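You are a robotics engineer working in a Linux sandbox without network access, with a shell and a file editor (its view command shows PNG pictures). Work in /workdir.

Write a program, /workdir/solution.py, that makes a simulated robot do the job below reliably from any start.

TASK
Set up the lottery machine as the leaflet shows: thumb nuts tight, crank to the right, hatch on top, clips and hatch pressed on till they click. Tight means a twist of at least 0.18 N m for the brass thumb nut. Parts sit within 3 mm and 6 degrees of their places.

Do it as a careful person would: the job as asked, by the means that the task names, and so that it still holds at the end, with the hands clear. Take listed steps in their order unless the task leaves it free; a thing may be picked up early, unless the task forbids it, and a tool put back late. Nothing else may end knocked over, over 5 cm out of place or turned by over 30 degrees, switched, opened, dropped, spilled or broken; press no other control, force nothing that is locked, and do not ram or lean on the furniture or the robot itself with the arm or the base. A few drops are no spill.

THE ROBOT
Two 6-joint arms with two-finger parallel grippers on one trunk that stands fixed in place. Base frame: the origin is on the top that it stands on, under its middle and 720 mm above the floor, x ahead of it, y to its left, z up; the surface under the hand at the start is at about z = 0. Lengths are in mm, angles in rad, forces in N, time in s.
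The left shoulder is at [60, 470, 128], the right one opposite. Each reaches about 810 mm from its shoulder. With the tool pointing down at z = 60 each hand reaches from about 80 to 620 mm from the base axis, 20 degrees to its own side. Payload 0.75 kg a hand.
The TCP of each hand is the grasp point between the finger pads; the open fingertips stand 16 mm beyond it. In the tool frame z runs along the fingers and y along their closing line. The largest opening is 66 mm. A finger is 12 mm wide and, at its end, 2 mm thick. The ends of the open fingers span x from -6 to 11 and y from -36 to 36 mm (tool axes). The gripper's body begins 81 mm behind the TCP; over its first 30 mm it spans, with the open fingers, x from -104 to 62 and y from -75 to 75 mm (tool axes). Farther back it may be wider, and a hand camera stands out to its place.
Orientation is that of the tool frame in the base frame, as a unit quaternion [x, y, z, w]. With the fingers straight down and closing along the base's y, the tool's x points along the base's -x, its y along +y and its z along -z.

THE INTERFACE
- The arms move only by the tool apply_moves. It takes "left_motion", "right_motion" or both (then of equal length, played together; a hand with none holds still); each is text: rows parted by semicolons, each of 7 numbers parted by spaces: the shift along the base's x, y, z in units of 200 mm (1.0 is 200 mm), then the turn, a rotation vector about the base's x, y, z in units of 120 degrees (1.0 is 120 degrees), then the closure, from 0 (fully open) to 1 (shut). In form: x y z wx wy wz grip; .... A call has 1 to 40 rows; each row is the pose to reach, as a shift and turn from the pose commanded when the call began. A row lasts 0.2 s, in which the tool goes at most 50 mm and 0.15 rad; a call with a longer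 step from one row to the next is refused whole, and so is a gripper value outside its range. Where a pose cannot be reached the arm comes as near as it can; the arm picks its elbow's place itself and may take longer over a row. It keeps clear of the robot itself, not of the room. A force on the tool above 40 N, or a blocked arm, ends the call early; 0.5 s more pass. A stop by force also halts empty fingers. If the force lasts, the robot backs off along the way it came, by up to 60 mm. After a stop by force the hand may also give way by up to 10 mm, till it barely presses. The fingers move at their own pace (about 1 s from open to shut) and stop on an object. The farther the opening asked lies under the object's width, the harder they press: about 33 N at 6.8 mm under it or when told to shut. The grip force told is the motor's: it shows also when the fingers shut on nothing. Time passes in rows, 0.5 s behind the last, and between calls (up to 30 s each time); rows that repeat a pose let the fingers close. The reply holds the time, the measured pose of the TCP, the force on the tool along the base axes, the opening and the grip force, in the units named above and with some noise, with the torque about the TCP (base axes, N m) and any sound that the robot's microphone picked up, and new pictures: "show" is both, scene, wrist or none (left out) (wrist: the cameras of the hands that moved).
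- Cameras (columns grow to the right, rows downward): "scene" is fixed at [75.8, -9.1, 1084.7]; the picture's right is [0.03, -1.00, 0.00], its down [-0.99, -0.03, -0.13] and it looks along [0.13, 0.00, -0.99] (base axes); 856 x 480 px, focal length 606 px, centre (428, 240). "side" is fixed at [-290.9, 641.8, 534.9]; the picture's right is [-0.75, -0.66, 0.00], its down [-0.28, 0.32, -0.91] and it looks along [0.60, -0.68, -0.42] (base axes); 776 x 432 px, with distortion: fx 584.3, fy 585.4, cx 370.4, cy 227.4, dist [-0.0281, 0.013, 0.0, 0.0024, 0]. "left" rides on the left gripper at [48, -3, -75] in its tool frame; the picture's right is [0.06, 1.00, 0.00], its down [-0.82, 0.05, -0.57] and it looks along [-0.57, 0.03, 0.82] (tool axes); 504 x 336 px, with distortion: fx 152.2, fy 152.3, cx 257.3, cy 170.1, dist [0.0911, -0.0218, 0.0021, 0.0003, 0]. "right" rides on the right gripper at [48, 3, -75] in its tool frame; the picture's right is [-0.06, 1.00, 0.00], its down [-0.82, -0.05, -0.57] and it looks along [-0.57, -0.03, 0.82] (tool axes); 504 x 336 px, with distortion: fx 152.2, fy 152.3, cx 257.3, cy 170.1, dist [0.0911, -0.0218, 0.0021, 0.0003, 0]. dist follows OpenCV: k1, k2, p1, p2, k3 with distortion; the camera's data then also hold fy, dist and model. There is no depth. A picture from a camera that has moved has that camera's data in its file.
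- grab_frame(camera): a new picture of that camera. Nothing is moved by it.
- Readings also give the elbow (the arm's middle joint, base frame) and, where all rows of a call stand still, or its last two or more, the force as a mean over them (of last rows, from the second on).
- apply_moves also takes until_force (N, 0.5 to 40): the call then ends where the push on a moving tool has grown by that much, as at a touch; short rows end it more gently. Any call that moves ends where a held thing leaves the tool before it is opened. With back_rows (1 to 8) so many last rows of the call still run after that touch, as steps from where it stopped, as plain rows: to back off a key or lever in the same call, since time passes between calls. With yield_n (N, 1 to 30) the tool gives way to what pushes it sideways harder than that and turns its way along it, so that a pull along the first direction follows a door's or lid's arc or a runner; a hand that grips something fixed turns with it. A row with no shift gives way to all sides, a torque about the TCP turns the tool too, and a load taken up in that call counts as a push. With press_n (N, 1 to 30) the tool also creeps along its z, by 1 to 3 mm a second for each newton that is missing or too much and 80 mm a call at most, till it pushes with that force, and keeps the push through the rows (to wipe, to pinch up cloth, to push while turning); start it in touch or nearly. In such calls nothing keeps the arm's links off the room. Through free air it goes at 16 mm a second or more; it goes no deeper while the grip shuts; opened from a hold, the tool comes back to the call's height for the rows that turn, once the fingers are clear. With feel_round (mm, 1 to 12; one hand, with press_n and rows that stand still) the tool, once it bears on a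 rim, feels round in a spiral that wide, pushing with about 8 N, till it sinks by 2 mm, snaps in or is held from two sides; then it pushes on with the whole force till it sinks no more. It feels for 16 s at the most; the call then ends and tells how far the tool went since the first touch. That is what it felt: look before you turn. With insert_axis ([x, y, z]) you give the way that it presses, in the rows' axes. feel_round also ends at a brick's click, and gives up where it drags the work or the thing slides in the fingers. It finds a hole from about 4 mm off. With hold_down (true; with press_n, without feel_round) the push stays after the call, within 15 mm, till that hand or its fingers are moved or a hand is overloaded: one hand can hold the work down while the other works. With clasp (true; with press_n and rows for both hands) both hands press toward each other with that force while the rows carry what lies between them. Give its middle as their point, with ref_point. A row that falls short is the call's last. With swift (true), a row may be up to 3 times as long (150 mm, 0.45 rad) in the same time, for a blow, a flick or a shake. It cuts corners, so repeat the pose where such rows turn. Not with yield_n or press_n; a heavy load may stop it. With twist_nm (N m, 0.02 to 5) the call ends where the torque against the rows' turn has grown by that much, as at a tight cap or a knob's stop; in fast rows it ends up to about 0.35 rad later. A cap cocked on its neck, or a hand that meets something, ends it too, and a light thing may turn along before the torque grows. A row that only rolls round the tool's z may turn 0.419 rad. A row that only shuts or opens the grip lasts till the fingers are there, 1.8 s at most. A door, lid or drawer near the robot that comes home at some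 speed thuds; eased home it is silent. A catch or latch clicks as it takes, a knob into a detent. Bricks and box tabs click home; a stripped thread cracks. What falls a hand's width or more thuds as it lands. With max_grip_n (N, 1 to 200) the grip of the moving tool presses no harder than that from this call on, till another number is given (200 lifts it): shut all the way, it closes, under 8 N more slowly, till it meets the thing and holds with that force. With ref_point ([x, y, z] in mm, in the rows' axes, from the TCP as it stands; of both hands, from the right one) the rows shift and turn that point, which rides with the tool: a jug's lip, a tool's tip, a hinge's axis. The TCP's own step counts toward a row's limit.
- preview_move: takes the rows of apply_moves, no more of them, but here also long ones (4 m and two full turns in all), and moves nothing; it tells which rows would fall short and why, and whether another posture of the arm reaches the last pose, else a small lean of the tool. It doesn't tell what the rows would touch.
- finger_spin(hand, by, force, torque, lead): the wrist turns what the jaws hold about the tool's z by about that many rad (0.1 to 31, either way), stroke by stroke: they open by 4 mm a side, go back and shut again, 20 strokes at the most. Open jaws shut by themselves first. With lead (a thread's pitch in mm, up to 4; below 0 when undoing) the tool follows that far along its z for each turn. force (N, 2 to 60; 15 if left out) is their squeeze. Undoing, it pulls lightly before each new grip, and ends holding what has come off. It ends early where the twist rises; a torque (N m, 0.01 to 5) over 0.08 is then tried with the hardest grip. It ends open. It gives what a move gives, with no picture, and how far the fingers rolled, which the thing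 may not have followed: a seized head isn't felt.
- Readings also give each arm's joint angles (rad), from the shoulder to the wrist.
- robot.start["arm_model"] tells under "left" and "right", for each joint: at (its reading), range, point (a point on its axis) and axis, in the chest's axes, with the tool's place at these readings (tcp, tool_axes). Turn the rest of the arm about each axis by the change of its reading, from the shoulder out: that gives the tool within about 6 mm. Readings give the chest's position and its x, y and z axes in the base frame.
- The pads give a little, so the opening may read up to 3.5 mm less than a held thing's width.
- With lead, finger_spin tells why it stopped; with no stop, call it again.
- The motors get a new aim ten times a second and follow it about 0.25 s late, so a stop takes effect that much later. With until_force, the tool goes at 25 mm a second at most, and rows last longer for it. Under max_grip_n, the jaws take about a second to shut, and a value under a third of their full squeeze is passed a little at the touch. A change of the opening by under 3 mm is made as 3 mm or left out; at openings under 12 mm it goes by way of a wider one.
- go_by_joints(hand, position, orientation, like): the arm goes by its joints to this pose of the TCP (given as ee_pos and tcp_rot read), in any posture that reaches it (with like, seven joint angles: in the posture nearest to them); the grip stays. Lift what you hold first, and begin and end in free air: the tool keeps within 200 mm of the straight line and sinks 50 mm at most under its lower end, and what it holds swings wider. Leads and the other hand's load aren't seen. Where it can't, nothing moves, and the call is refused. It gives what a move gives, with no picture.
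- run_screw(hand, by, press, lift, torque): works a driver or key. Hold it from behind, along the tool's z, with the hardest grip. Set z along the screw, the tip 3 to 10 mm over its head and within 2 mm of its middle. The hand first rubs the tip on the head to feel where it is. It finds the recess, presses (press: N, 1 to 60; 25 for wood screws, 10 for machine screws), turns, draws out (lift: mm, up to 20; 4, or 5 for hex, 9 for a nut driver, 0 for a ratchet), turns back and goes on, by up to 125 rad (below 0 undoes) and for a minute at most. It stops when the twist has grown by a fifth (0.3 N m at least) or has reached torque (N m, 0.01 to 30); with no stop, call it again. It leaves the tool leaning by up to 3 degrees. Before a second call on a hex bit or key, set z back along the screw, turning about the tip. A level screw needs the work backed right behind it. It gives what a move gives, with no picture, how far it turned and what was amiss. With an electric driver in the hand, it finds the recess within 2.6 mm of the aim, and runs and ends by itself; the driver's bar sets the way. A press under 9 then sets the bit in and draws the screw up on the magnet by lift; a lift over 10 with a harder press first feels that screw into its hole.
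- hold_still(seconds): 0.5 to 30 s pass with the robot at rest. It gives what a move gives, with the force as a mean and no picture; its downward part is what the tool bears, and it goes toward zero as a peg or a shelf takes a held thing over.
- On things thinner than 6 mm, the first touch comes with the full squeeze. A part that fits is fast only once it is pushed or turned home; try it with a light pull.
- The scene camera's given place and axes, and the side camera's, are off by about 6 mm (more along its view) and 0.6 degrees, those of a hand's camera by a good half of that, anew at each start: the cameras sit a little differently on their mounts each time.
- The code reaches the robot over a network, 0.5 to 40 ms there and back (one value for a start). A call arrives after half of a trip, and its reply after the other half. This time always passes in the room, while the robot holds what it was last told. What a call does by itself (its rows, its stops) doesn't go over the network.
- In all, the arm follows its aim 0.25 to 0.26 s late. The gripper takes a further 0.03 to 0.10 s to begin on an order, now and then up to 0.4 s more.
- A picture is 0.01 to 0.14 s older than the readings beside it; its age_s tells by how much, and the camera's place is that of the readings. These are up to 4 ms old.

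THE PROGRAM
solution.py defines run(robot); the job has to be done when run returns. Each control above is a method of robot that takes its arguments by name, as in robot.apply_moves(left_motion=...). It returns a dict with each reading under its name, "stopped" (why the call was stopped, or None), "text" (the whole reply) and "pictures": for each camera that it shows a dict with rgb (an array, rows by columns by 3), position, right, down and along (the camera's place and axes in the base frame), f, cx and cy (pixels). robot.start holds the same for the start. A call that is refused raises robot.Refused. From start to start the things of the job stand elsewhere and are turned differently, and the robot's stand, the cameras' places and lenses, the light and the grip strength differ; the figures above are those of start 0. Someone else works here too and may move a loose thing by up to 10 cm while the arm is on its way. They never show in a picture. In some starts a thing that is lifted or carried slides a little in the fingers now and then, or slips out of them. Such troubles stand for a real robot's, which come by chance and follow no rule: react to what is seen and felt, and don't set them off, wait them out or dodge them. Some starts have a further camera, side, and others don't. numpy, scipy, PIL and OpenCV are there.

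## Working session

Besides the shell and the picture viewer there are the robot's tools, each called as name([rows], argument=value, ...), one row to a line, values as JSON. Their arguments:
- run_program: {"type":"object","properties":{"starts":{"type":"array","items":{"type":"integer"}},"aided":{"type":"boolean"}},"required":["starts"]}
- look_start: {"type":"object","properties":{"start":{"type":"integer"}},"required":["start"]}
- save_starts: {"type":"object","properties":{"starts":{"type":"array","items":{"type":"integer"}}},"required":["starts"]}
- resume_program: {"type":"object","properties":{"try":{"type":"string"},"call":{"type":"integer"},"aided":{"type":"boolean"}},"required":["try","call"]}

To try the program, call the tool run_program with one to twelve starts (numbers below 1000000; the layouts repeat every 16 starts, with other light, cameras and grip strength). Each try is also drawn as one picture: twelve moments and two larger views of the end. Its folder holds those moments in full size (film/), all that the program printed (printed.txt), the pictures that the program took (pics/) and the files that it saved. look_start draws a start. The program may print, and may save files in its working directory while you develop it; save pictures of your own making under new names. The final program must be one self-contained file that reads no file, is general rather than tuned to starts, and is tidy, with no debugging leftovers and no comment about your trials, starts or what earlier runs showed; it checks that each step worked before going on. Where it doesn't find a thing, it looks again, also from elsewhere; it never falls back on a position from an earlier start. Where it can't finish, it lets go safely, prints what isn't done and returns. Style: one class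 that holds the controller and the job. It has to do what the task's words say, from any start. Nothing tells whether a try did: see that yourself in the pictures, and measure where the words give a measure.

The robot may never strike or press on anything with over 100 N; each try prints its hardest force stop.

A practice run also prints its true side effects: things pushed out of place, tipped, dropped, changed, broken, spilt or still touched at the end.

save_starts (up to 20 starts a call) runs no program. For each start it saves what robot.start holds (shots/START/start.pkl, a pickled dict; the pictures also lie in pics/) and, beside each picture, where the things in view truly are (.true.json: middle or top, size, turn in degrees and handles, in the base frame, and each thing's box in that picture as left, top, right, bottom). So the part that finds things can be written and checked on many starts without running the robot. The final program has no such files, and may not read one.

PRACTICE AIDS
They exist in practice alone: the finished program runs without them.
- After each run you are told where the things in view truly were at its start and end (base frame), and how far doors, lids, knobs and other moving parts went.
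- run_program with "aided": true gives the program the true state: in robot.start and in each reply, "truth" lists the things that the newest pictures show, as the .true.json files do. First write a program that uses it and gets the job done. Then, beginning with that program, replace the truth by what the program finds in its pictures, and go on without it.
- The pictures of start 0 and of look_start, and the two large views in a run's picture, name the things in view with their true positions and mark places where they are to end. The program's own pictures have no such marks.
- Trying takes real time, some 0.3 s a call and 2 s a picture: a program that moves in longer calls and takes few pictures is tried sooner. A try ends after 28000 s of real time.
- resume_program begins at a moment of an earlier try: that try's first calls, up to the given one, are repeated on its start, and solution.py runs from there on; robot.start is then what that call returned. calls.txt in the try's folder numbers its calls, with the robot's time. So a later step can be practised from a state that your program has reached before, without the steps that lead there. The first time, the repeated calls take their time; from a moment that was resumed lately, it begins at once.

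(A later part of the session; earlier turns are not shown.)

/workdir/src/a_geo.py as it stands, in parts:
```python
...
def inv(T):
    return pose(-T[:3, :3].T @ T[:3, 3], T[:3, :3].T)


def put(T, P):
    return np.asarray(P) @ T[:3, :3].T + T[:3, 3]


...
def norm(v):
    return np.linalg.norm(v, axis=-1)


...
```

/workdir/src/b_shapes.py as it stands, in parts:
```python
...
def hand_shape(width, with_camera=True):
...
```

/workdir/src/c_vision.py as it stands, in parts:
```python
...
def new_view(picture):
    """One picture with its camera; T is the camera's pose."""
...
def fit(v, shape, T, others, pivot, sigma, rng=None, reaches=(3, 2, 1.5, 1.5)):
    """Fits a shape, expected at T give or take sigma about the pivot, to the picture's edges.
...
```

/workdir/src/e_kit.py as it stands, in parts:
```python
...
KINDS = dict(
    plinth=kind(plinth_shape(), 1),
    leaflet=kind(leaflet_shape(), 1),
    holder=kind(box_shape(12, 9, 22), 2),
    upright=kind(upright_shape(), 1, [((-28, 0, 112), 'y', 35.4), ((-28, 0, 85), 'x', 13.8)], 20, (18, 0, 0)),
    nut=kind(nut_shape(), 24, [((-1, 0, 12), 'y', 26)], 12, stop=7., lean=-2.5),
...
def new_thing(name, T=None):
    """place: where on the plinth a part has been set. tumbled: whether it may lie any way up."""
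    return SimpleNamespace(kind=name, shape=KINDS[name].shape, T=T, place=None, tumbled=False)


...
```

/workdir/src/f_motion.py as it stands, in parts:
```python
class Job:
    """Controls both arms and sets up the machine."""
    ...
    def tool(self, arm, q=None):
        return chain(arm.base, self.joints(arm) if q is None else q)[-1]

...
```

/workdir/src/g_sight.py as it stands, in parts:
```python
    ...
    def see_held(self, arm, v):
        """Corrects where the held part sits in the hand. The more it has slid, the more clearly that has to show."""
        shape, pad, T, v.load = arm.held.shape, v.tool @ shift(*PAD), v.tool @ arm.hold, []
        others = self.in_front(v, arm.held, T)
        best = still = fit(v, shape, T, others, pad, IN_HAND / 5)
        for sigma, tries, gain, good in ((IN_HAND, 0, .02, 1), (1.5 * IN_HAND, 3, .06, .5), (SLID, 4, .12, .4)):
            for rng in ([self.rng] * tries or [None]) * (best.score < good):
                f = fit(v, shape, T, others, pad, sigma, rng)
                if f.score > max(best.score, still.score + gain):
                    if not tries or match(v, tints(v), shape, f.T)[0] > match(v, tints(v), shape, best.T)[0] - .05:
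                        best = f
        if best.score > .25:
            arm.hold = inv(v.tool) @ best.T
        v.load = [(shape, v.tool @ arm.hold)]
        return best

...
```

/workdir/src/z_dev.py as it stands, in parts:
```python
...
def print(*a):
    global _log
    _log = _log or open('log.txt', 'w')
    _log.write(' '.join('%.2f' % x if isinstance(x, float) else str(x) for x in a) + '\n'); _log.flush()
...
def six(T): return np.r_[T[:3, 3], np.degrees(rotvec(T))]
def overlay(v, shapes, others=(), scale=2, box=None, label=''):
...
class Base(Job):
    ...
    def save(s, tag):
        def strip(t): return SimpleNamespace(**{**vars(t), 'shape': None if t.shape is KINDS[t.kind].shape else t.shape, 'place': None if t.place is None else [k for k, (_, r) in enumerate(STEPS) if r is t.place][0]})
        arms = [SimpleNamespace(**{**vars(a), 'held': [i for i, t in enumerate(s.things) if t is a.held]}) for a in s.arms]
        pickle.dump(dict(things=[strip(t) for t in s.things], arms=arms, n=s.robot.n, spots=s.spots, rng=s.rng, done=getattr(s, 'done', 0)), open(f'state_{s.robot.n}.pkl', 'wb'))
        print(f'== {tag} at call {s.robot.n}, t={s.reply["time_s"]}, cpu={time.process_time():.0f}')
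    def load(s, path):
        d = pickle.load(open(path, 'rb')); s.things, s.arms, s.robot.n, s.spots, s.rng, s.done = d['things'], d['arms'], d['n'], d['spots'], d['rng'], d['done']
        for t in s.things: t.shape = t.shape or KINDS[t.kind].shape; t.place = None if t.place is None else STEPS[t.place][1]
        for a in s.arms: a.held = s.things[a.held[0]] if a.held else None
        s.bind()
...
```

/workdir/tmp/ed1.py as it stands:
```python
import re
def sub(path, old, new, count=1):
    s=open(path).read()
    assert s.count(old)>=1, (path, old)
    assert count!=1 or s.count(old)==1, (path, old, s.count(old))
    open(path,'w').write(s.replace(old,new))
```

```bash
cd /workdir; cat src/h_plan.py src/z_dev.py dev/x4.py dev/r.py dev/r2.py dev/h2.py
```

```text
    # ------------------------------------------------------------ choosing a grip
    def strain(self, arm, q):
        """Grows as a posture nears the ends of the joints or the stretched arm."""
        _, _, elbow, roll, pitch, spin = q - arm.zero
        return float((np.maximum(0, [.9 - elbow, abs(roll) - 1.3, .8 - pitch, pitch - 1.9, abs(spin) - 2.6]) ** 2).sum() * 8)

    def stance(self, arm, part, T, grip, width, rise, turns=None):
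        """The best way for the arm to have the part in this grip at T (or a pose that looks alike), or None.

        The hand has to come and go along its fingers, and to rise with the part. A plan leaves some slack for
        how the part will sit in the hand, and more room to the loose things, whose places are less sure."""
        options, (least, spare) = [], (-2, .01) if arm.held is part else (1.5, .04)
        for alike in turns or KINDS[part.kind].alike:
            tool = T @ alike @ grip
            if tool[2, 2] < -.25:
                stops = [tool, tool @ shift(z=-20), tool @ shift(z=-BACK), shift(z=rise / 2) @ tool, shift(z=rise) @ tool]
                joints = [self.reach(arm, stop, spare) for stop in stops]
                if all(q is not None for q in joints):
                    cost = max(self.strain(arm, q) for q in joints) + .02 * abs(joints[0][5])
                    cost += 2.5 * sum(norm((T - tool)[:3, 3]) < 70 and norm(rotvec(inv(T) @ tool)) < .25 for T in self.tried)
                    options.append((cost, alike, tool, joints))
        best, others, floor = None, self.obstacles(part) + FIXTURES, np.clip(lowest(part.shape, T), 0, BOARD)
        loose = self.obstacles(part, self.plinth, *(thing for thing in self.things if thing.place is not None))
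        for cost, alike, tool, joints in sorted(options, key=lambda o: o[0]):
            if best and cost > best.cost:
                break
            room, links = 9., [self.links(arm, q, min(OPEN, width + 12)) for q in joints]
            for movers in links:
                room = self.room(movers, others, room, floor - 1) if room > least else room
            if room > least:
                apart = self.room(links[0] + links[1] + links[2], loose, 16, -np.inf)
                aloof = self.room([(hand_shape(OPEN, False), shift(z=50) @ tool)], FIXTURES, 35)
                cost += ((9 - room) / 4) ** 2 + ((16 - apart) / 4) ** 2 + ((35 - aloof) / 8) ** 2
                if not best or cost < best.cost:
                    best = SimpleNamespace(arm=arm, grip=grip, width=width, turn=alike, tool=tool, cost=cost)
        return best

    def allowed(self, stance):
        """Near its own base the robot is asked whether it would go there."""
        arm = stance.arm
        if norm((stance.tool[:3, 3] - arm.base)[:2]) > 300:
            return True
        inward = pose(4 * unit((arm.base - stance.tool[:3, 3]) * (1, 1, 0)))
        stops = [self.reach(arm, inward @ stance.tool @ shift(z=-back)) for back in (BACK, 0)]
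        if any(q is None for q in stops):
            return False
        poses = [chain(arm.shoulder, q - sag(q) - arm.zero)[-1] for q in stops]
        rows = [self.row(arm, T) for T in [shift(z=120) @ poses[0]] + poses]
        return 'body' not in self.robot.preview_move(**{f'{arm.name}_motion': as_text(rows)})['text']

    def blur(self, stance, part, place, host):
        """How uncertain (mm) a picture from just above the place leaves the held part's foot against its host."""
        arm, rise = stance.arm, shift(z=KINDS[part.kind].lift + 3)
        v = SimpleNamespace(**vars(arm.lens), T=rise @ stance.tool @ arm.mount)
        hand, load = (hand_shape(round(stance.width), False), rise @ stance.tool), rise @ stance.tool @ inv(stance.grip)
        key, total = put(place, KINDS[part.kind].key), 0.
        pad = rise @ stance.tool @ shift(*PAD)
        for shape, T, others, pivot, sigma in ((part.shape, load, [hand], pad, IN_HAND),
                                               (host.shape, host.T, [hand, (part.shape, load)], host.T, STANDING)):
            lines = visible_edges(v, shape, T, others)
            J = slopes(v, lines, pivot) * np.sqrt(lines.weight)[:, None]
            doubt = np.linalg.inv(J.T @ J + np.diag(sigma ** -2.))
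            across = inv(pivot)[:3, :2].T
            A = np.c_[across, np.cross(put(inv(pivot), key), across)]
            total += np.trace(A @ doubt @ A.T)
        return np.sqrt(total)

    def placing(self, arm, part, place, grip, width):
        """A nut has to go on with the fingers down and the hand's flat side to the upright."""
        if part.kind != 'nut':
            return self.stance(arm, part, place, grip, width, KINDS[part.kind].lift + 12)
        way = turn('z', -yaw_of(grip @ DOWN))
        if norm(rotvec(inv(way @ grip) @ self.nut_stance(HERE, 0))) < .12 and len(self.swing(arm, place)) > 28:
            return self.stance(arm, part, place, grip, width, 24, [way])

    def placings(self, part, place, spare=False):
        """The stances in which either arm can set the part in its place, with their costs.

        A clip hides its seat unless the camera looks in from outside the machine."""
        found, host = [], self.drum if part.kind == 'hatch' else self.plinth
        for arm in self.arms:
            for grip, width in grips(part.kind, spare):
                stance = self.placing(arm, part, place, grip, width)
                if stance:
                    lean, blur = 180 - tilt_of(stance.tool), self.blur(stance, part, place, host)
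                    stance.cost += (lean / 35) ** 2 + (blur / .6) ** 2
                    stance.cost += 8 * (not self.has_way(part, stance, KINDS[part.kind].lift + 12))
                    stance.cost += 15 * (part.kind == 'clip' and (inv(place) @ stance.tool @ arm.mount)[0, 3] < 50)
                    found.append(stance)
        return sorted(found, key=lambda s: s.cost)

    def picking(self, part, stance, T=None):
        return self.stance(stance.arm, part, part.T if T is None else T, stance.grip, stance.width, 30)

    def has_way(self, part, stance, rise):
        """Whether the part can be carried between free air and so far above this stance."""
        arm = SimpleNamespace(**{**vars(stance.arm), 'held': part, 'hold': inv(stance.grip), 'span': stance.width})
        others = self.obstacles(part) + FIXTURES
        way = self.way_out(arm, self.reach(arm, shift(z=rise) @ stance.tool), others, 15, .08)
        return self.room(self.movers(arm, way[-1]), others, 15) >= 15

    def direct(self, part, placings, T=None, limit=14.):
        """The cheapest of the placings whose grip can also be taken where the part is, or None."""
        pairs = [(s.cost + pick.cost, s, pick) for s in placings if (pick := self.picking(part, s, T))]
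        for cost, stance, pick in sorted(pairs, key=lambda p: p[0]):
            if cost < limit and self.allowed(pick) and self.allowed(stance):
                return stance

    def landings(self, part, rest):
        """Free poses in which the part can be set down to rest so: where the largest parts have stood."""
        others = self.obstacles(part) + FIXTURES
        centred = shift(*-put(rest, part.shape.centroid)[:2]) @ rest
        yaws = range(0, 360 // len(KINDS[part.kind].alike) if tilt_of(rest) < 1 else 360, 20)
        poses = [flat(*spot, yaw) @ centred for _, spot in sorted(self.spots)[-5:] for yaw in yaws]
        return (T for T in self.rng.permutation(poses) if self.room([(part.shape, T)], others, 10, -20) >= 10)

    def stopover(self, part, holds, rest, placings=None):
        """A good stance, in one of these holds, to set the part down in such a rest; from there one of the placings has to work."""
        found = []
        for T in self.landings(part, rest):
            for hold in holds:
                stance = self.picking(part, hold, T)
                if stance and self.allowed(stance):
                    if placings is None or self.direct(part, placings[:14], T):
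                        stance.cost += hold.cost + ((180 - tilt_of(stance.tool)) / 45) ** 2 + 8 * (not self.has_way(part, stance, 30))
                        found.append(stance)
                    break
            if sum(s.cost < 5 for s in found) == 5 or len(found) == 15:
                break
        return min(found, key=lambda s: s.cost, default=None)

    def holds_on(self, part, spare):
        """The stances in which either arm can take the part as it lies, the easiest first."""
        found = [self.stance(arm, part, part.T, grip, width, 30) for arm in self.arms for grip, width in grips(part.kind, spare)]
        for stance in filter(None, found):
            stance.cost += ((180 - tilt_of(stance.tool)) / 45) ** 2
        return [s for s in sorted(filter(None, found), key=lambda s: s.cost)[:60] if self.allowed(s)]

    def steady_rests(self, part):
        return sorted((rest for rest in KINDS[part.kind].rests if steady(part.shape, rest)), key=tilt_of)

    def plan(self, parts, place):
        """The part to take next and the stance to bring it to, and whether that is its place or a stopover."""
        placings = self.placings(parts[0], place)
        for part in parts:
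            if stance := self.direct(part, placings):
                return part, stance, True
        for spare in (False, True):
            for part in parts:
                holds, rests = self.holds_on(part, spare), self.steady_rests(part)
                if tilt_of(rests[0]) < 1 and (stance := self.stopover(part, holds, rests[0], placings)):
                    return part, stance, False
        placings = self.placings(part, place, True)
        if stance := self.direct(part, placings, limit=np.inf):
            return part, stance, True
        for rest in rests:
            better = tilt_of(rest) < tilt_of(part.T) - 30
            if stance := self.stopover(part, holds, rest, None if better else placings):
                return part, stance, False
        need(False, f'there is no way to bring the {part.kind} to its place')


# ================================================================ development only
import pickle, time, os, sys
from PIL import Image, ImageDraw
np.set_printoptions(precision=2, suppress=True, linewidth=200)
_log = None
def print(*a):
    global _log
    _log = _log or open('log.txt', 'w')
    _log.write(' '.join('%.2f' % x if isinstance(x, float) else str(x) for x in a) + '\n'); _log.flush()
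TRUE_KIND = {'lottery plinth': 'plinth', 'drum upright': 'upright', 'red lottery drum': 'drum', 'green ball dish': 'dish', 'prize sign': 'sign', 'brass thumb nut': 'nut', 'black axle clip': 'clip', 'gold drum hatch': 'hatch', 'brass hand bell': 'bell', 'large lottery parts board': 'large_board', 'small lottery parts board': 'small_board', 'lottery machine leaflet': 'leaflet'}
def true_things(things):
    if isinstance(things, dict): things = things['things']
    out = []
    for t in things:
        k = TRUE_KIND.get(t['name'])
        if k not in KINDS: continue
        T = flat(*t['centre'][:2], max(0, t['centre'][2] - t['size'][2] / 2) if t['tilt'] else t['foot_top_z'][0], t['yaw'])
        if k == 'small_board': T[2, 3] = 0
        if k == 'drum': T = T @ shift(-21)
        out.append(SimpleNamespace(kind=k, shape=KINDS[k].shape, T=T, place=None, tumbled=False, tilt=t['tilt']))
    return out
def six(T): return np.r_[T[:3, 3], np.degrees(rotvec(T))]
def overlay(v, shapes, others=(), scale=2, box=None, label=''):
    im = Image.fromarray(v.rgb); box = box or (0, 0, im.width, im.height)
    im = im.crop(box).resize((int((box[2] - box[0]) * scale), int((box[3] - box[1]) * scale)), Image.BICUBIC)
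    d = ImageDraw.Draw(im)
    for k, (s, T) in enumerate(shapes):
        for (u, w) in (visible_edges(v, s, T, [o for o in list(others) + list(shapes) if o[1] is not T]).uv + .5 - box[:2]) * scale:
            d.rectangle([u - .5, w - .5, u + .5, w + .5], fill=[(0, 255, 255), (255, 0, 255), (0, 255, 0)][k % 3])
    im = im.rotate(180) if v.size[0] == 504 else im
    ImageDraw.Draw(im).text((3, 3), label, fill=(255, 255, 0))
    return im
class Counter:
    def __init__(s, robot, n=0): s.robot, s.n, s.start, s.Refused = robot, n, robot.start, robot.Refused
    def __getattr__(s, name):
        f = getattr(s.robot, name)
        def call(**kw):
            r = f(**kw); s.n += 1
            if r.get('stopped') and 'feel_round' not in kw: print('   call', s.n, 'stopped:', r['stopped'][:90])
            extra = [f'{k}: {r[k]}' for k in r if not k.startswith(('left_', 'right_', 'chest')) and 'allow a turn' not in k and 'stops so far' not in k and not k.startswith(('stopped in', 'every row', 'the right tool went', 'the left tool went')) and k not in ('stopped', 'text', 'time_s', 'pictures', 'truth')]
            if extra and name != 'grab_frame': print('   call', s.n, extra)
            if 'truth' in r and r.get('pictures'): s.truth = r['truth']
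            return r
        return call
class Base(Job):
    def __init__(s, robot):
        c = Counter(robot)
        if not {'left', 'right'} <= set(c.start.get('pictures', {})):
            c.start = dict(c.start, pictures=pickle.load(open('/workdir/shots/0/start.pkl', 'rb'))['pictures'])
        super().__init__(c); s.reply = robot.start; s.pics = 0
    def bind(s):
        s.plinth, s.drum = ([t for t in s.things if t.kind == k][0] for k in ('plinth', 'drum'))
    def seed(s):
        s.things = true_things(s.robot.start['truth']); s.bind()
    def save(s, tag):
        def strip(t): return SimpleNamespace(**{**vars(t), 'shape': None if t.shape is KINDS[t.kind].shape else t.shape, 'place': None if t.place is None else [k for k, (_, r) in enumerate(STEPS) if r is t.place][0]})
        arms = [SimpleNamespace(**{**vars(a), 'held': [i for i, t in enumerate(s.things) if t is a.held]}) for a in s.arms]
        pickle.dump(dict(things=[strip(t) for t in s.things], arms=arms, n=s.robot.n, spots=s.spots, rng=s.rng, done=getattr(s, 'done', 0)), open(f'state_{s.robot.n}.pkl', 'wb'))
        print(f'== {tag} at call {s.robot.n}, t={s.reply["time_s"]}, cpu={time.process_time():.0f}')
    def load(s, path):
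        d = pickle.load(open(path, 'rb')); s.things, s.arms, s.robot.n, s.spots, s.rng, s.done = d['things'], d['arms'], d['n'], d['spots'], d['rng'], d['done']
        for t in s.things: t.shape = t.shape or KINDS[t.kind].shape; t.place = None if t.place is None else STEPS[t.place][1]
        for a in s.arms: a.held = s.things[a.held[0]] if a.held else None
        s.bind()
    def look(s, arm):
        v = super().look(arm); v.n = s.robot.n
        return v
    def draw(s, v, shapes, tag='', **kw):
        overlay(v, shapes, v.robot, label=f'{v.n} {tag}', **kw).save(f'o_{v.n:04d}_{tag}.png')
def note(s, name, f):
    print('   see', name, 'score %.2f n %.0f' % (f.score, f.count), 'change', (f.change * [1, 1, 1, 57, 57, 57]).round(1))
class Dev(Base):
    done = 0; skip = 0; last = 99
    def look(s, arm):
        v = super().look(arm); s.v = v
        pickle.dump(dict(picture=s.reply['pictures'][arm.name], T=v.T, tool=v.tool, width=v.width, truth=s.reply.get('truth'), held=arm.held and (arm.held.kind, arm.hold), things=[(t.kind, t.T) for t in s.things]), open(f'v_{v.n:04d}.pkl', 'wb'))
        return v
    def overview(s):
        v = super().overview(); v.n = s.robot.n
        return v
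    def true(s, *names):
        return [(t['name'][-7:], t['centre'], t['yaw'], t['tilt']) for t in getattr(s.robot.__dict__.get('truth', None), 'copy', list)() if any(n in t['name'] for n in names)]
    def best_fit(s, v, thing, T, *a):
        f = super().best_fit(v, thing, T, *a); note(s, '%d %s%s' % (v.n, thing.kind, '*' * any(thing is a.held for a in s.arms)), f)
        return f
    def spot(s, v, thing, *a):
        before = thing.T; q = super().spot(v, thing, *a)
        if v.size[0] == 504 or thing.T is not before or not q:
            print('   spot', v.n, thing.kind, 'q %.2f' % q, '' if thing.T is None else six(thing.T).round() if before is None else 'by %s' % np.r_[put(thing.T - before, thing.shape.centroid), six(thing.T @ inv(before))[3:]].round(1))
        return q
    def calibrate(s, arm):
        r = super().calibrate(arm); print('calibrated', arm.name, r, np.degrees(arm.zero).round(1), (arm.base - arm.shoulder).round(1)); return r
    def plan(s, parts, place):
        t = time.process_time(); part, p, final = super().plan(parts, place)
        print('  plan', part.kind, six(part.T).round(), p.arm.name, 'lean %.0f cost %.1f' % (180 - tilt_of(p.tool), p.cost), 'final' if final else 'STOPOVER %s' % six(p.tool @ inv(p.grip)).round(), '%.1fs' % (time.process_time() - t)); return part, p, final
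    def height(s, arm, place):
        h = super().height(arm, place); T = inv(place) @ s.tool(arm) @ arm.hold; key = KINDS[arm.held.kind].key
        if s.robot.n != s.__dict__.setdefault('hn', 0): s.hn = s.robot.n; print('   down', s.robot.n, (put(T, key) - key).round(1), 'F', s.read(arm, 'contact_force'), 'w', s.read(arm, 'grip_width'))
        return h
    def press_home(s, arm, rel, *a):
        s.forces = []; r = super().press_home(arm, rel, *a); print('  pressed', r, 'Fz', s.forces); s.height(arm, s.place(arm.held.kind, rel)); return r
    forces = []
    def play(s, arm, rows, **o):
        r = super().play(arm, rows, **o); s.forces = s.forces[-14:] + [round(s.read(arm, 'contact_force')[2])]
        if 'feel_round' in o: print('  FELT', s.robot.n, s.reply['stopped'] and s.reply['stopped'][28:80])
        return r
    def sits(s, arm, part):
        r = super().sits(arm, part); D = inv(s.place(part.kind, part.place)) @ part.T; D = min((D @ A for A in KINDS[part.kind].alike), key=lambda D: norm(rotvec(D)))
        print('  SITS' if r else '  SITS NOT', part.kind, six(D).round(1), s.true('drum', part.kind))
        s.draw(s.v, [(s.plinth.shape, s.plinth.T), (part.shape, part.T)], part.kind); return r
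    def see_drum(s, v):
        r = super().see_drum(v); print('   drum tilt %.1f' % six(inv(s.plinth.T) @ s.drum.T)[3], s.true('red')); return r
    def centre_on(s, arm, nut, angle):
        up, goal = super().centre_on(arm, nut, angle); s.goal = goal
        print('  nut', s.robot.n, 'up %.1f' % up, 'miss %.1f' % s.miss(arm, goal, [PAD]), [t[1:3] for t in s.true('nut') if norm(np.array(t[1][:2]) - goal[:2, 3]) < 50]); return up, goal
    def roll(s, arm, *rows):
        t = super().roll(arm, *rows)
        print('     roll', s.robot.n, rows[0][0], 'twist %.2f' % t, (put(s.tool(arm), PAD) - put(getattr(s, 'goal', HERE), PAD)).round(1), 'w', s.read(arm, 'grip_width'), s.read(arm, 'finger_force')); return t
    def tighten(s, arm, nut, running):
        r = super().tighten(arm, nut, running); print('  TIGHT' if r else '  not tight', 'running %.2f' % running); return r
    def recover(s, name, *a):
        print('  RECOVER', name, s.robot.n); super().recover(name, *a); print('  recovered', s.robot.n, s.true(name))
    def persist(s, name, work):
        s.skip += 1
        if s.skip <= s.done or s.skip > s.last: return True
        r = super().persist(name, work); s.done += 1; s.save(name + (' done' if r else ' FAILED')); return r
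    def report(s):
        truth = s.robot.grab_frame(camera='scene').get('truth')
        if not truth: return
        P = [flat(*t['centre'][:2], 0, t['yaw']) for t in truth if 'plinth' in t['name']][0]
        print('END', ' '.join('%s%s y%d t%d' % (t['name'].split()[-1], put(inv(P), t['centre']).round().astype(int), wrap(t['yaw'] - yaw_of(P)), t['tilt']) for t in truth if not any(w in t['name'] for w in ('plinth', 'board', 'leaflet'))))
def run(robot):
    s = Dev(robot); s.run(); s.report()
def run(robot):
    s = Dev(robot); s.load('/workdir/runs/033_start87/state_37.pkl'); s.last = 2; s.run(); s.report()
"""in-hand tracking, chained over the looks of each pick: spread of the key point (tool frame)"""
import sys; sys.path[:0]=['/workdir','/workdir/dev','/workdir/tmp']
import glob, importlib, collections
from builtins import print
M=importlib.import_module(sys.argv[1]); globals().update({k:v for k,v in vars(M).items() if not k.startswith('__') and k!='print'})
class R:
    start=pickle.load(open('/workdir/shots/7/start.pkl','rb')); Refused=KeyError
out=collections.defaultdict(list)
for d0 in sorted(glob.glob('/workdir/runs/036_*')):
    if d0[-2:] in ('86','95'): continue
    s=Job(R()); arm=s.arms[0]; seq=[]; kind=None
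    for f in sorted(glob.glob(d0+'/v_*.pkl'))[14:]+[None]:
        d=f and pickle.load(open(f,'rb'))
        if not d or not d['held']:
            if len(seq)>2:
                K=np.array([k for k,_ in seq]); out[kind].append(np.abs(K[1:]-K[1]).max(0).tolist()+np.abs(K[1]-K[0]).tolist()+[min(q for _,q in seq)])
            seq=[]; continue
        kind=d['held'][0]
        if not seq: arm.hold=d['held'][1]
        s.things=[new_thing(k,T) for k,T in d['things'] if k not in('plinth',kind,'upright','drum')]; arm.held=new_thing(kind)
        v=new_view(d['picture']); v.T,v.tool=d['T'],d['tool']; v.robot=[(hand_shape(round(d['width']),False),v.tool)]
        q=s.see_held(arm,v).score; seq.append((put(arm.hold,KINDS[kind].key),q))
np.set_printoptions(precision=1,suppress=True)
for k,a in out.items():
    a=np.array(a); print('%-8s'%k,len(a),'later: mean',a[:,:3].mean(0),'max',a[:,:3].max(0),' first: mean',a[:,3:6].mean(0),'max',a[:,3:6].max(0),'min score %.2f'%a[:,6].min())
```

```bash
cd /workdir/tmp; cat > e.py <<'EOF'
from ed1 import sub
sub('../src/g_sight.py', """            for rng in ([self.rng] * tries or [None]) * (best.score < good):
                f = fit(v, shape, T, others, pad, sigma, rng)
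""", """            for rng in ([self.rng] * tries or [None]) if best.score < good else ():
                f = fit(v, shape, T, others, pad, sigma, rng)
""")
EOF
python3 e.py; cd ..; ./mk dev/x4.py dev/r.py; cd tmp; time python3 ../dev/h2.py solution; ls old036* 2>/dev/null
```

```text
upright  20 later: mean [1.2 0.2 1.2] max [22.3  2.3 21.1]  first: mean [0.3 0.1 0.5] max [2.4 0.9 4.1] min score 0.44
nut      20 later: mean [0. 0. 0.] max [0.1 0.  0.1]  first: mean [0.1 0.  0.2] max [0.5 0.1 1.5] min score 0.46
dish     10 later: mean [0.3 0.1 0.3] max [1.2 0.2 0.8]  first: mean [0.3 0.1 0.2] max [1.6 0.3 0.7] min score 0.47
drum     10 later: mean [1.  0.2 0.8] max [9.1 1.2 6.7]  first: mean [0.4 0.1 0.2] max [3.1 0.3 1.1] min score 0.55
clip     21 later: mean [0.5 0.  1.4] max [ 8.2  0.3 26.5]  first: mean [0.2 0.  0.2] max [0.7 0.1 1.4] min score 0.28
hatch    10 later: mean [0. 0. 0.] max [0.1 0.1 0.2]  first: mean [0.4 0.3 0.3] max [0.6 0.5 0.6] min score 0.38
sign     10 later: mean [0.2 0.2 0.5] max [0.9 0.6 3.3]  first: mean [0.5 0.2 0.4] max [3.8 0.7 1.9] min score 0.45
bell     9 later: mean [0.4 0.1 0.2] max [2.9 0.2 1. ]  first: mean [1.2 0.1 1.8] max [ 8.5  0.3 15. ] min score 0.44
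old036.py
real	0m28.495s
user	0m29.637s
sys	0m0.643s
```

```bash
cd /workdir/tmp; cat > ../dev/h3.py <<'EOF'
"""in-hand tracking outliers, chained over the looks of each pick"""
import sys; sys.path[:0]=['/workdir','/workdir/dev','/workdir/tmp']
import glob, importlib, collections
from builtins import print
M=importlib.import_module(sys.argv[1]); globals().update({k:v for k,v in vars(M).items() if not k.startswith('__') and k!='print'})
class R:
    start=pickle.load(open('/workdir/shots/7/start.pkl','rb')); Refused=KeyError
ims=[]
for d0 in sorted(glob.glob('/workdir/runs/%s_*'%sys.argv[2])):
    if d0[-2:] in ('86','95'): continue
    s=Job(R()); arm=s.arms[0]; seq=[]; kind=None
    for f in sorted(glob.glob(d0+'/v_*.pkl'))[14:]+[None]:
        d=f and pickle.load(open(f,'rb'))
        if not d or not d['held']:
            seq=[]; continue
        kind=d['held'][0]
        if not seq: arm.hold=d['held'][1]
        s.things=[new_thing(k,T) for k,T in d['things'] if k not in('plinth',kind,'upright','drum')]; arm.held=new_thing(kind)
        v=new_view(d['picture']); v.T,v.tool=d['T'],d['tool']; v.robot=[(hand_shape(round(d['width']),False),v.tool)]
        before=arm.hold
        q=s.see_held(arm,v).score; seq.append(1)
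        jump=put(arm.hold,KINDS[kind].key)-put(before,KINDS[kind].key)
        if norm(jump)>3.5:
            print(f[-30:],kind,len(seq),'score %.2f'%q,jump.round(1),six(arm.hold@inv(before))[3:].round(1))
            ims.append(overlay(v,[(arm.held.shape,v.tool@arm.hold)],v.robot,1.2,None,f[-22:]))
W=3; w,h=ims[0].size; M=Image.new('RGB',(w*W,h*((len(ims)+W-1)//W)))
for k,im in enumerate(ims): M.paste(im,(k%W*w,k//W*h))
M.save('m.png')
EOF
python3 ../dev/h3.py solution 036
```

```text
ir/runs/036_start83/v_0087.pkl upright 2 score 0.59 [-2.4 -0.9  4.1] [-0.1 -1.6 -0.2]
ir/runs/036_start83/v_0567.pkl sign 1 score 0.50 [3.1 1.  1.9] [-0.   1.7  0.1]
ir/runs/036_start83/v_0570.pkl sign 2 score 0.50 [-3.8  0.4  0.3] [-0.1 -2.  -0.1]
ir/runs/036_start90/v_0089.pkl upright 4 score 0.45 [ 22.3   2.2 -20.9] [-0.8 13.6  0.8]
ir/runs/036_start91/v_0437.pkl drum 6 score 0.74 [2.5 0.7 2.4] [-0.8  3.8 -0.2]
ir/runs/036_start91/v_0442.pkl drum 7 score 0.72 [3.5 0.  2.6] [-0.3  5.1  0.3]
ir/runs/036_start93/v_0580.pkl bell 2 score 0.56 [-8.5 -0.3 15. ] [  0.2 -14.1  -0.1]
ir/runs/036_start94/v_0499.pkl clip 7 score 0.28 [ -6.5  -0.2 -17.1] [ 1.1 25.3 -1.1]
```

View /workdir/tmp/m.png

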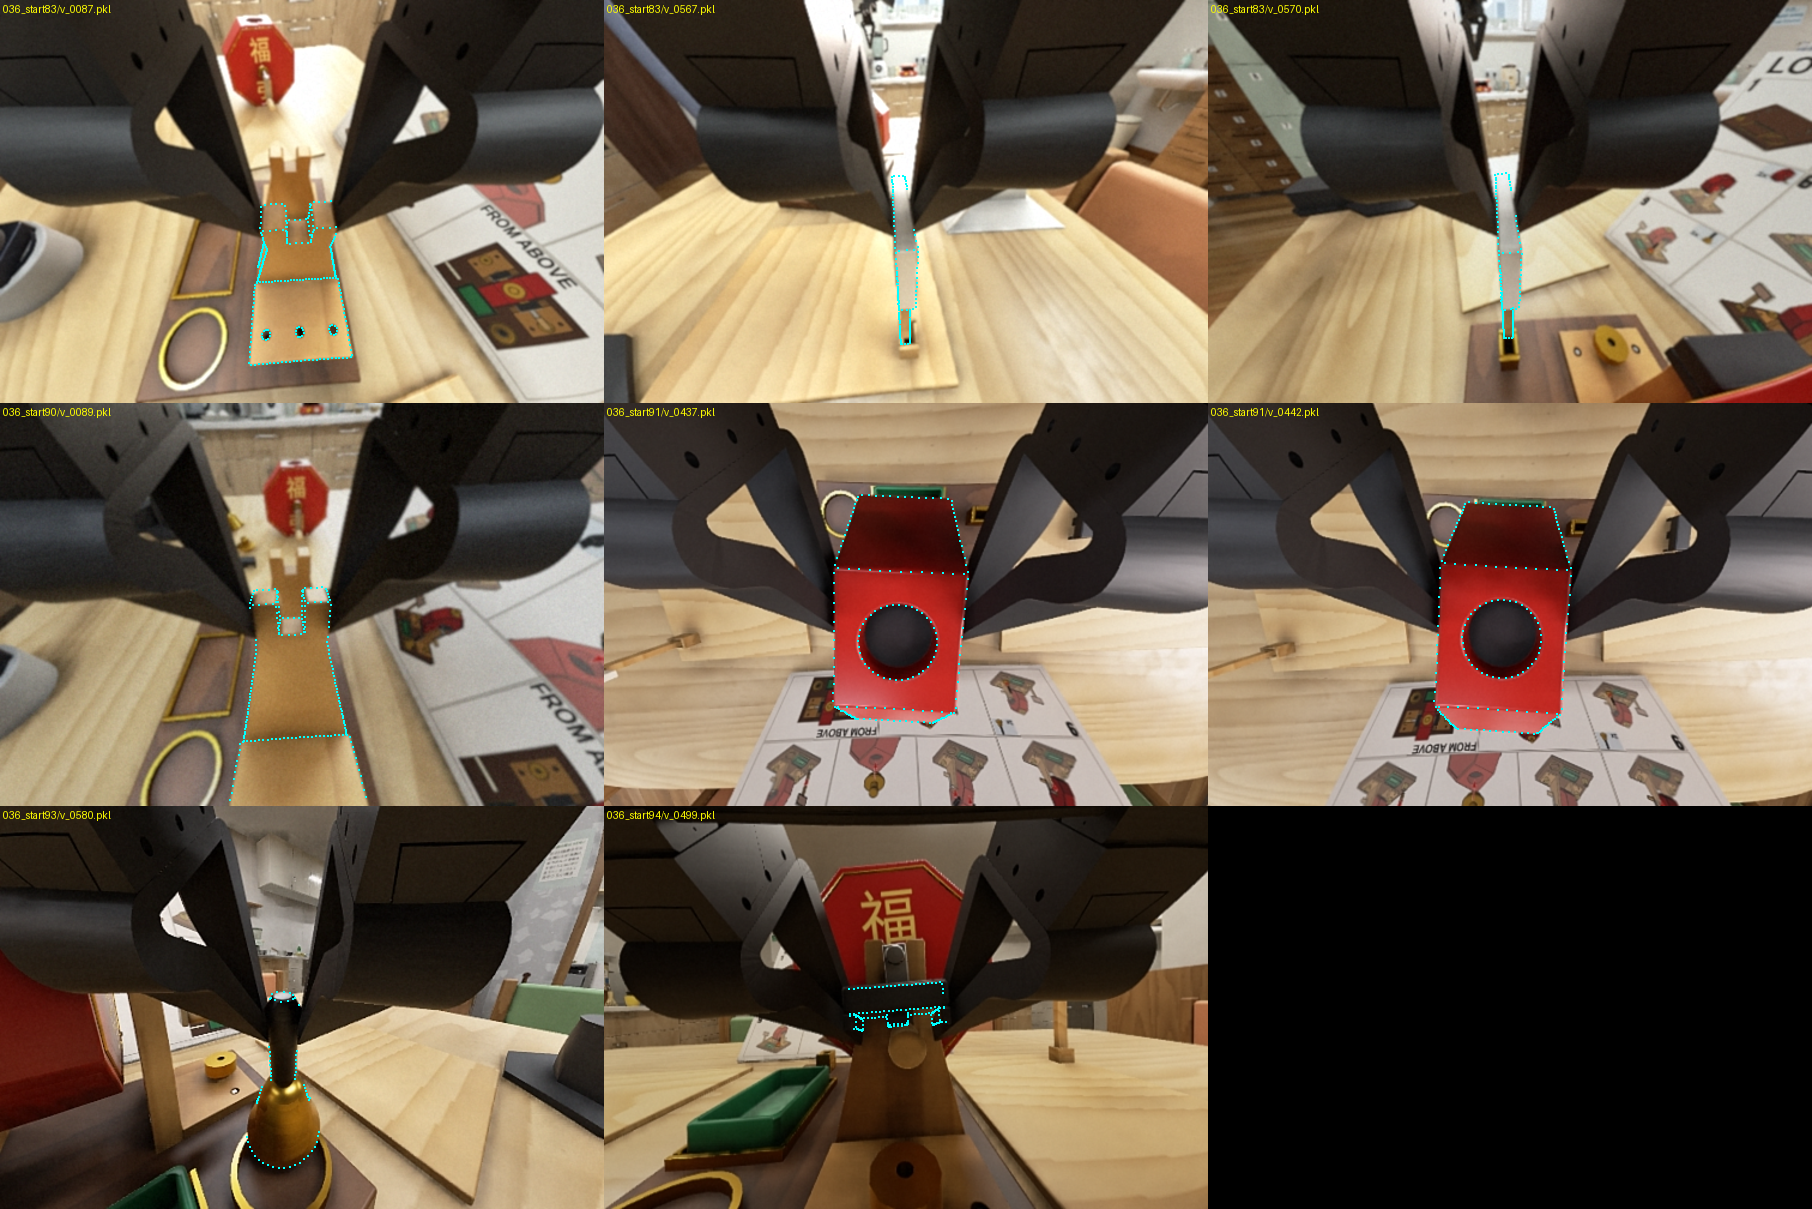

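```bash
cd /workdir/tmp; cat > ../dev/h4.py <<'EOF'
"""in-hand tracking of one run over a range of calls"""
import sys; sys.path[:0]=['/workdir','/workdir/dev','/workdir/tmp']
import glob, importlib, collections
from builtins import print
M=importlib.import_module('solution'); globals().update({k:v for k,v in vars(M).items() if not k.startswith('__') and k!='print'})
class R:
    start=pickle.load(open('/workdir/shots/7/start.pkl','rb')); Refused=KeyError
ims=[]; d0='/workdir/runs/'+sys.argv[1]; lo,hi=map(int,sys.argv[2:4])
s=Job(R()); arm=s.arms[0]; seq=[]
for f in sorted(glob.glob(d0+'/v_*.pkl')):
    if not lo<=int(f[-8:-4])<=hi: continue
    d=pickle.load(open(f,'rb'))
    if not d['held']: seq=[]; continue
    kind=d['held'][0]
    if not seq: arm.hold=d['held'][1]
    s.things=[new_thing(k,T) for k,T in d['things'] if k not in('plinth',kind,'upright','drum')]; arm.held=new_thing(kind)
    v=new_view(d['picture']); v.T,v.tool=d['T'],d['tool']; v.robot=[(hand_shape(round(d['width']),False),v.tool)]
    before=arm.hold
    q=s.see_held(arm,v); seq.append(1)
    jump=put(arm.hold,KINDS[kind].key)-put(before,KINDS[kind].key)
    print(f[-30:],kind,len(seq),'score %.2f n %d'%(q.score,q.count),jump.round(1),six(arm.hold@inv(before))[3:].round(1), 'w',d['width'])
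    ims.append(overlay(v,[(arm.held.shape,v.tool@arm.hold)],v.robot,2.5,(160,60,360,240),f[-22:]))
W=4; w,h=ims[0].size; M=Image.new('RGB',(w*W,h*((len(ims)+W-1)//W)))
for k,im in enumerate(ims): M.paste(im,(k%W*w,k//W*h))
M.save('m.png')
EOF
python3 ../dev/h4.py 036_start94 470 520; sed -n '/plan clip/,/clip done/p' ../runs/036_start94/log.txt | tail -60 | cut -c1-170
```

```text
ir/runs/036_start94/v_0481.pkl clip 1 score 0.65 n 121 [ 0.6 -0.6 -1.3] [-0.   2.   0.2] w 44.1
ir/runs/036_start94/v_0484.pkl clip 2 score 0.32 n 121 [ 0.1  0.  -0.1] [-0.  0.  0.] w 44.1
ir/runs/036_start94/v_0486.pkl clip 3 score 0.39 n 121 [-0.  -0.  -0.1] [-0.  0.  0.] w 44.1
ir/runs/036_start94/v_0488.pkl clip 4 score 0.33 n 121 [-0.1 -0.1 -2.8] [ 0.2  3.4 -0.2] w 44.1
ir/runs/036_start94/v_0490.pkl clip 5 score 0.36 n 123 [0.  0.1 0.1] [ 0.  -2.5  0.1] w 44.1
ir/runs/036_start94/v_0492.pkl clip 6 score 0.45 n 122 [-0.7 -0.  -0.6] [ 0.2 -3.2 -0.2] w 44.2
ir/runs/036_start94/v_0499.pkl clip 7 score 0.40 n 108 [-13.1  -0.5 -13.5] [ 1.   4.4 -1.1] w 41.0
ir/runs/036_start94/v_0506.pkl clip 8 score 0.41 n 113 [-0.3  0.  -0.8] [ 0.4 -0.3 -0.3] w 41.0
ir/runs/036_start94/v_0513.pkl clip 9 score 0.47 n 108 [-0.7  0.7  1.8] [ 0.6  6.5 -0.4] w 40.9
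ir/runs/036_start94/v_0515.pkl clip 10 score 0.36 n 84 [-0.   0.  -0.1] [-0. -0.  0.] w 40.9
   call 466 ['heard: snap']
  pressed True Fz [12, 16, 18, -7]
   down 467 [-0.7 -0.1 -1.4] F [-7.5 -6.4 -6.9] w 44.1
== clip done at call 469, t=974.7, cpu=91
  plan clip [249. 185.   0.   0.  -0.  93.] right lean 40 cost 2.7 final 0.7s
   spot 472 clip q 0.46 by [-2.2  1.7  8.8  0.   0.  -2.2]
   spot 474 clip q 0.51 by [ 0.1 -0.  -0.1 -0.  -0.   0.2]
   see 481 clip* score 0.65 n 121 change [ 0.2 -0.6 -0.9 -0.   2.   0.2]
   see 484 clip* score 0.34 n 121 change [ 0.4  0.1 -0.8 -0.   0.9  0.1]
   see 484 plinth score 0.48 n 158 change [ 1.1  0.2 -0.3  0.   0.  -0.8]
   see 486 clip* score 0.19 n 131 change [ 1.  -0.4 -1.   0.  -0.7 -0. ]
   see 486 plinth score 0.43 n 251 change [ 0.4  0.  -0.4 -0.1  0.1 -0. ]
   see 488 clip* score 0.41 n 108 change [-17.2  -0.1 -11.9   0.5  -3.   -0.3]
   see 488 plinth score 0.43 n 289 change [-0.2 -0.1 -0.4  0.   0.  -0.5]
   see 490 clip* score 0.27 n 135 change [-11.    0.2  -1.6   0.   14.8  -0.2]
   see 490 plinth score 0.59 n 378 change [-0.7 -0.6 -0.  -0.2  0.   0.7]
   see 492 clip* score 0.28 n 166 change [-0.4 -0.2 -4.7 -0.4  4.   0.5]
   see 492 plinth score 0.61 n 354 change [-0.2  0.1 -0.2 -0.  -0.  -0.2]
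   down 497 [ 1.3 -3.2  9.3] F [-12.6  -1.4  20. ] w 41.0
   see 499 clip* score 0.19 n 164 change [ 0.5 -0.4 -0.5 -0.1 -0.3  0.3]
   see 499 plinth score 0.56 n 358 change [-0.3 -0.2 -0.3 -0.1  0.1  0.1]
   down 504 [ 1.4 -1.5  9.2] F [-11.   -8.2  20.7] w 41.0
   see 506 clip* score 0.22 n 136 change [-7.3 -0.3 -1.6  0.1  6.7  0.3]
   see 506 plinth score 0.57 n 366 change [ 0.1 -0.3 -0.2 -0.2  0.   0.1]
   down 511 [ 1.1 -2.1  8.5] F [-15.4  -2.1  21.7] w 40.9
   see 513 clip* score 0.28 n 94 change [ 0.  -0.1  5.   0.1  9.5 -0. ]
   see 513 plinth score 0.58 n 369 change [ 0.1  0.3 -0.2 -0.1 -0.  -0.1]
   see 515 clip* score 0.36 n 78 change [ 4.2  0.3  6.4  0.1 12.7 -0.3]
   see 515 plinth score 0.54 n 230 change [ 0.1 -0.5 -0.  -0.1  0.2  0.2]
clip: the grip does not suit
  RECOVER clip 515
   see 521 clip* score 0.18 n 176 change [-0.5 -0.1 -0.1 -0.3 -1.1  0.3]
   see 524 clip* score 0.27 n 162 change [-0.9  0.2  0.2  0.1  0.2 -0.4]
  recovered 538 [('le clip', [393.0, 43.0, 85.0], -90.0, 19), ('le clip', [298.0, -146.0, 150.0], 180.0, 0)]
   spot 539 clip q 0.44 by [  9.3 -59.7   5.4  86.2  25.8  10.5]
  plan clip [390.  65.   0.  -0.   0. 114.] right lean 40 cost 2.7 final 0.6s
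   spot 541 clip q 0.49 by [   1.9    3.5   -2.    52.7 -114.5 -126.1]
clip: the clip cannot be gripped as planned
  RECOVER clip 541
   spot 547 clip q 0.57 by [ 0.6 -1.1 -0.5 -0.  -0.  -0.4]
  recovered 548 [('le clip', [391.0, 61.0, 9.0], 116.0, 90), ('le clip', [298.0, -146.0, 150.0], 180.0, 0)]
   call 552 ['right hand would fall short: row 1, 2, 3 (row 1: joint 5, 6 at its end (1 is at the shoulder); short by 39.0 mm and 0.349 rad; another posture of the arm re
   call 553 ['right hand would fall short: row 1, 2, 3 (row 1: joint 6 at its end (1 is at the shoulder); short by 49.0 mm and 0.471 rad; another posture of the arm reach
  plan clip [398.  57.   9. -50. -79. -50.] left lean 0 cost 0.3 STOPOVER [255. 194.  18.  31. -86.  31.] 4.7s
   spot 563 clip q 0.57 by [-0.1 -0.6 -0.3  0.   0.  -0.2]
   see 570 clip* score 0.68 n 108 change [-0.4  0.7  0.6 -0.  -0.1 -0.2]
   see 572 clip* score 0.75 n 109 change [-0.   0.1  0.1 -0.  -0.1  0.1]
  plan clip [255. 193.  15.  31. -86.  32.] right lean 40 cost 2.7 final 0.6s
   spot 586 clip q 0.63 by [-0.6  0.9  1.8  0.4 -0.  -0.2]
   see 593 clip* score 0.71 n 119 change [ 0.5  1.  -1.  -0.2 -0.1  0.3]
   see 596 clip* score 0.36 n 118 change [ 0.1  0.1 -0.4 -0.   1.2 -0. ]
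   see 596 plinth score 0.54 n 178 change [ 0.3  1.  -0.2 -0.1  0.  -0.3]
   see 601 clip* score 0.35 n 118 change [ 0.1  0.1 -0.3  0.   1.5 -0.1]
   see 601 plinth score 0.52 n 191 change [-0.   0.   0.1 -0.1  0.  -0. ]
   down 604 [-0.1  0.5  1. ] F [ 0.6  0.5 -0.7] w 44.1
   down 605 [-0.3 -0.4  0.5] F [0.7 0.3 2.8] w 44.1
   call 609 ['heard: snap']
  pressed True Fz [8, 13, 17, 22, -4]
   down 610 [-0.1  0.1 -1. ] F [ 4.6  3.1 -4.3] w 44.1
== clip done at call 612, t=1266.9, cpu=127
```

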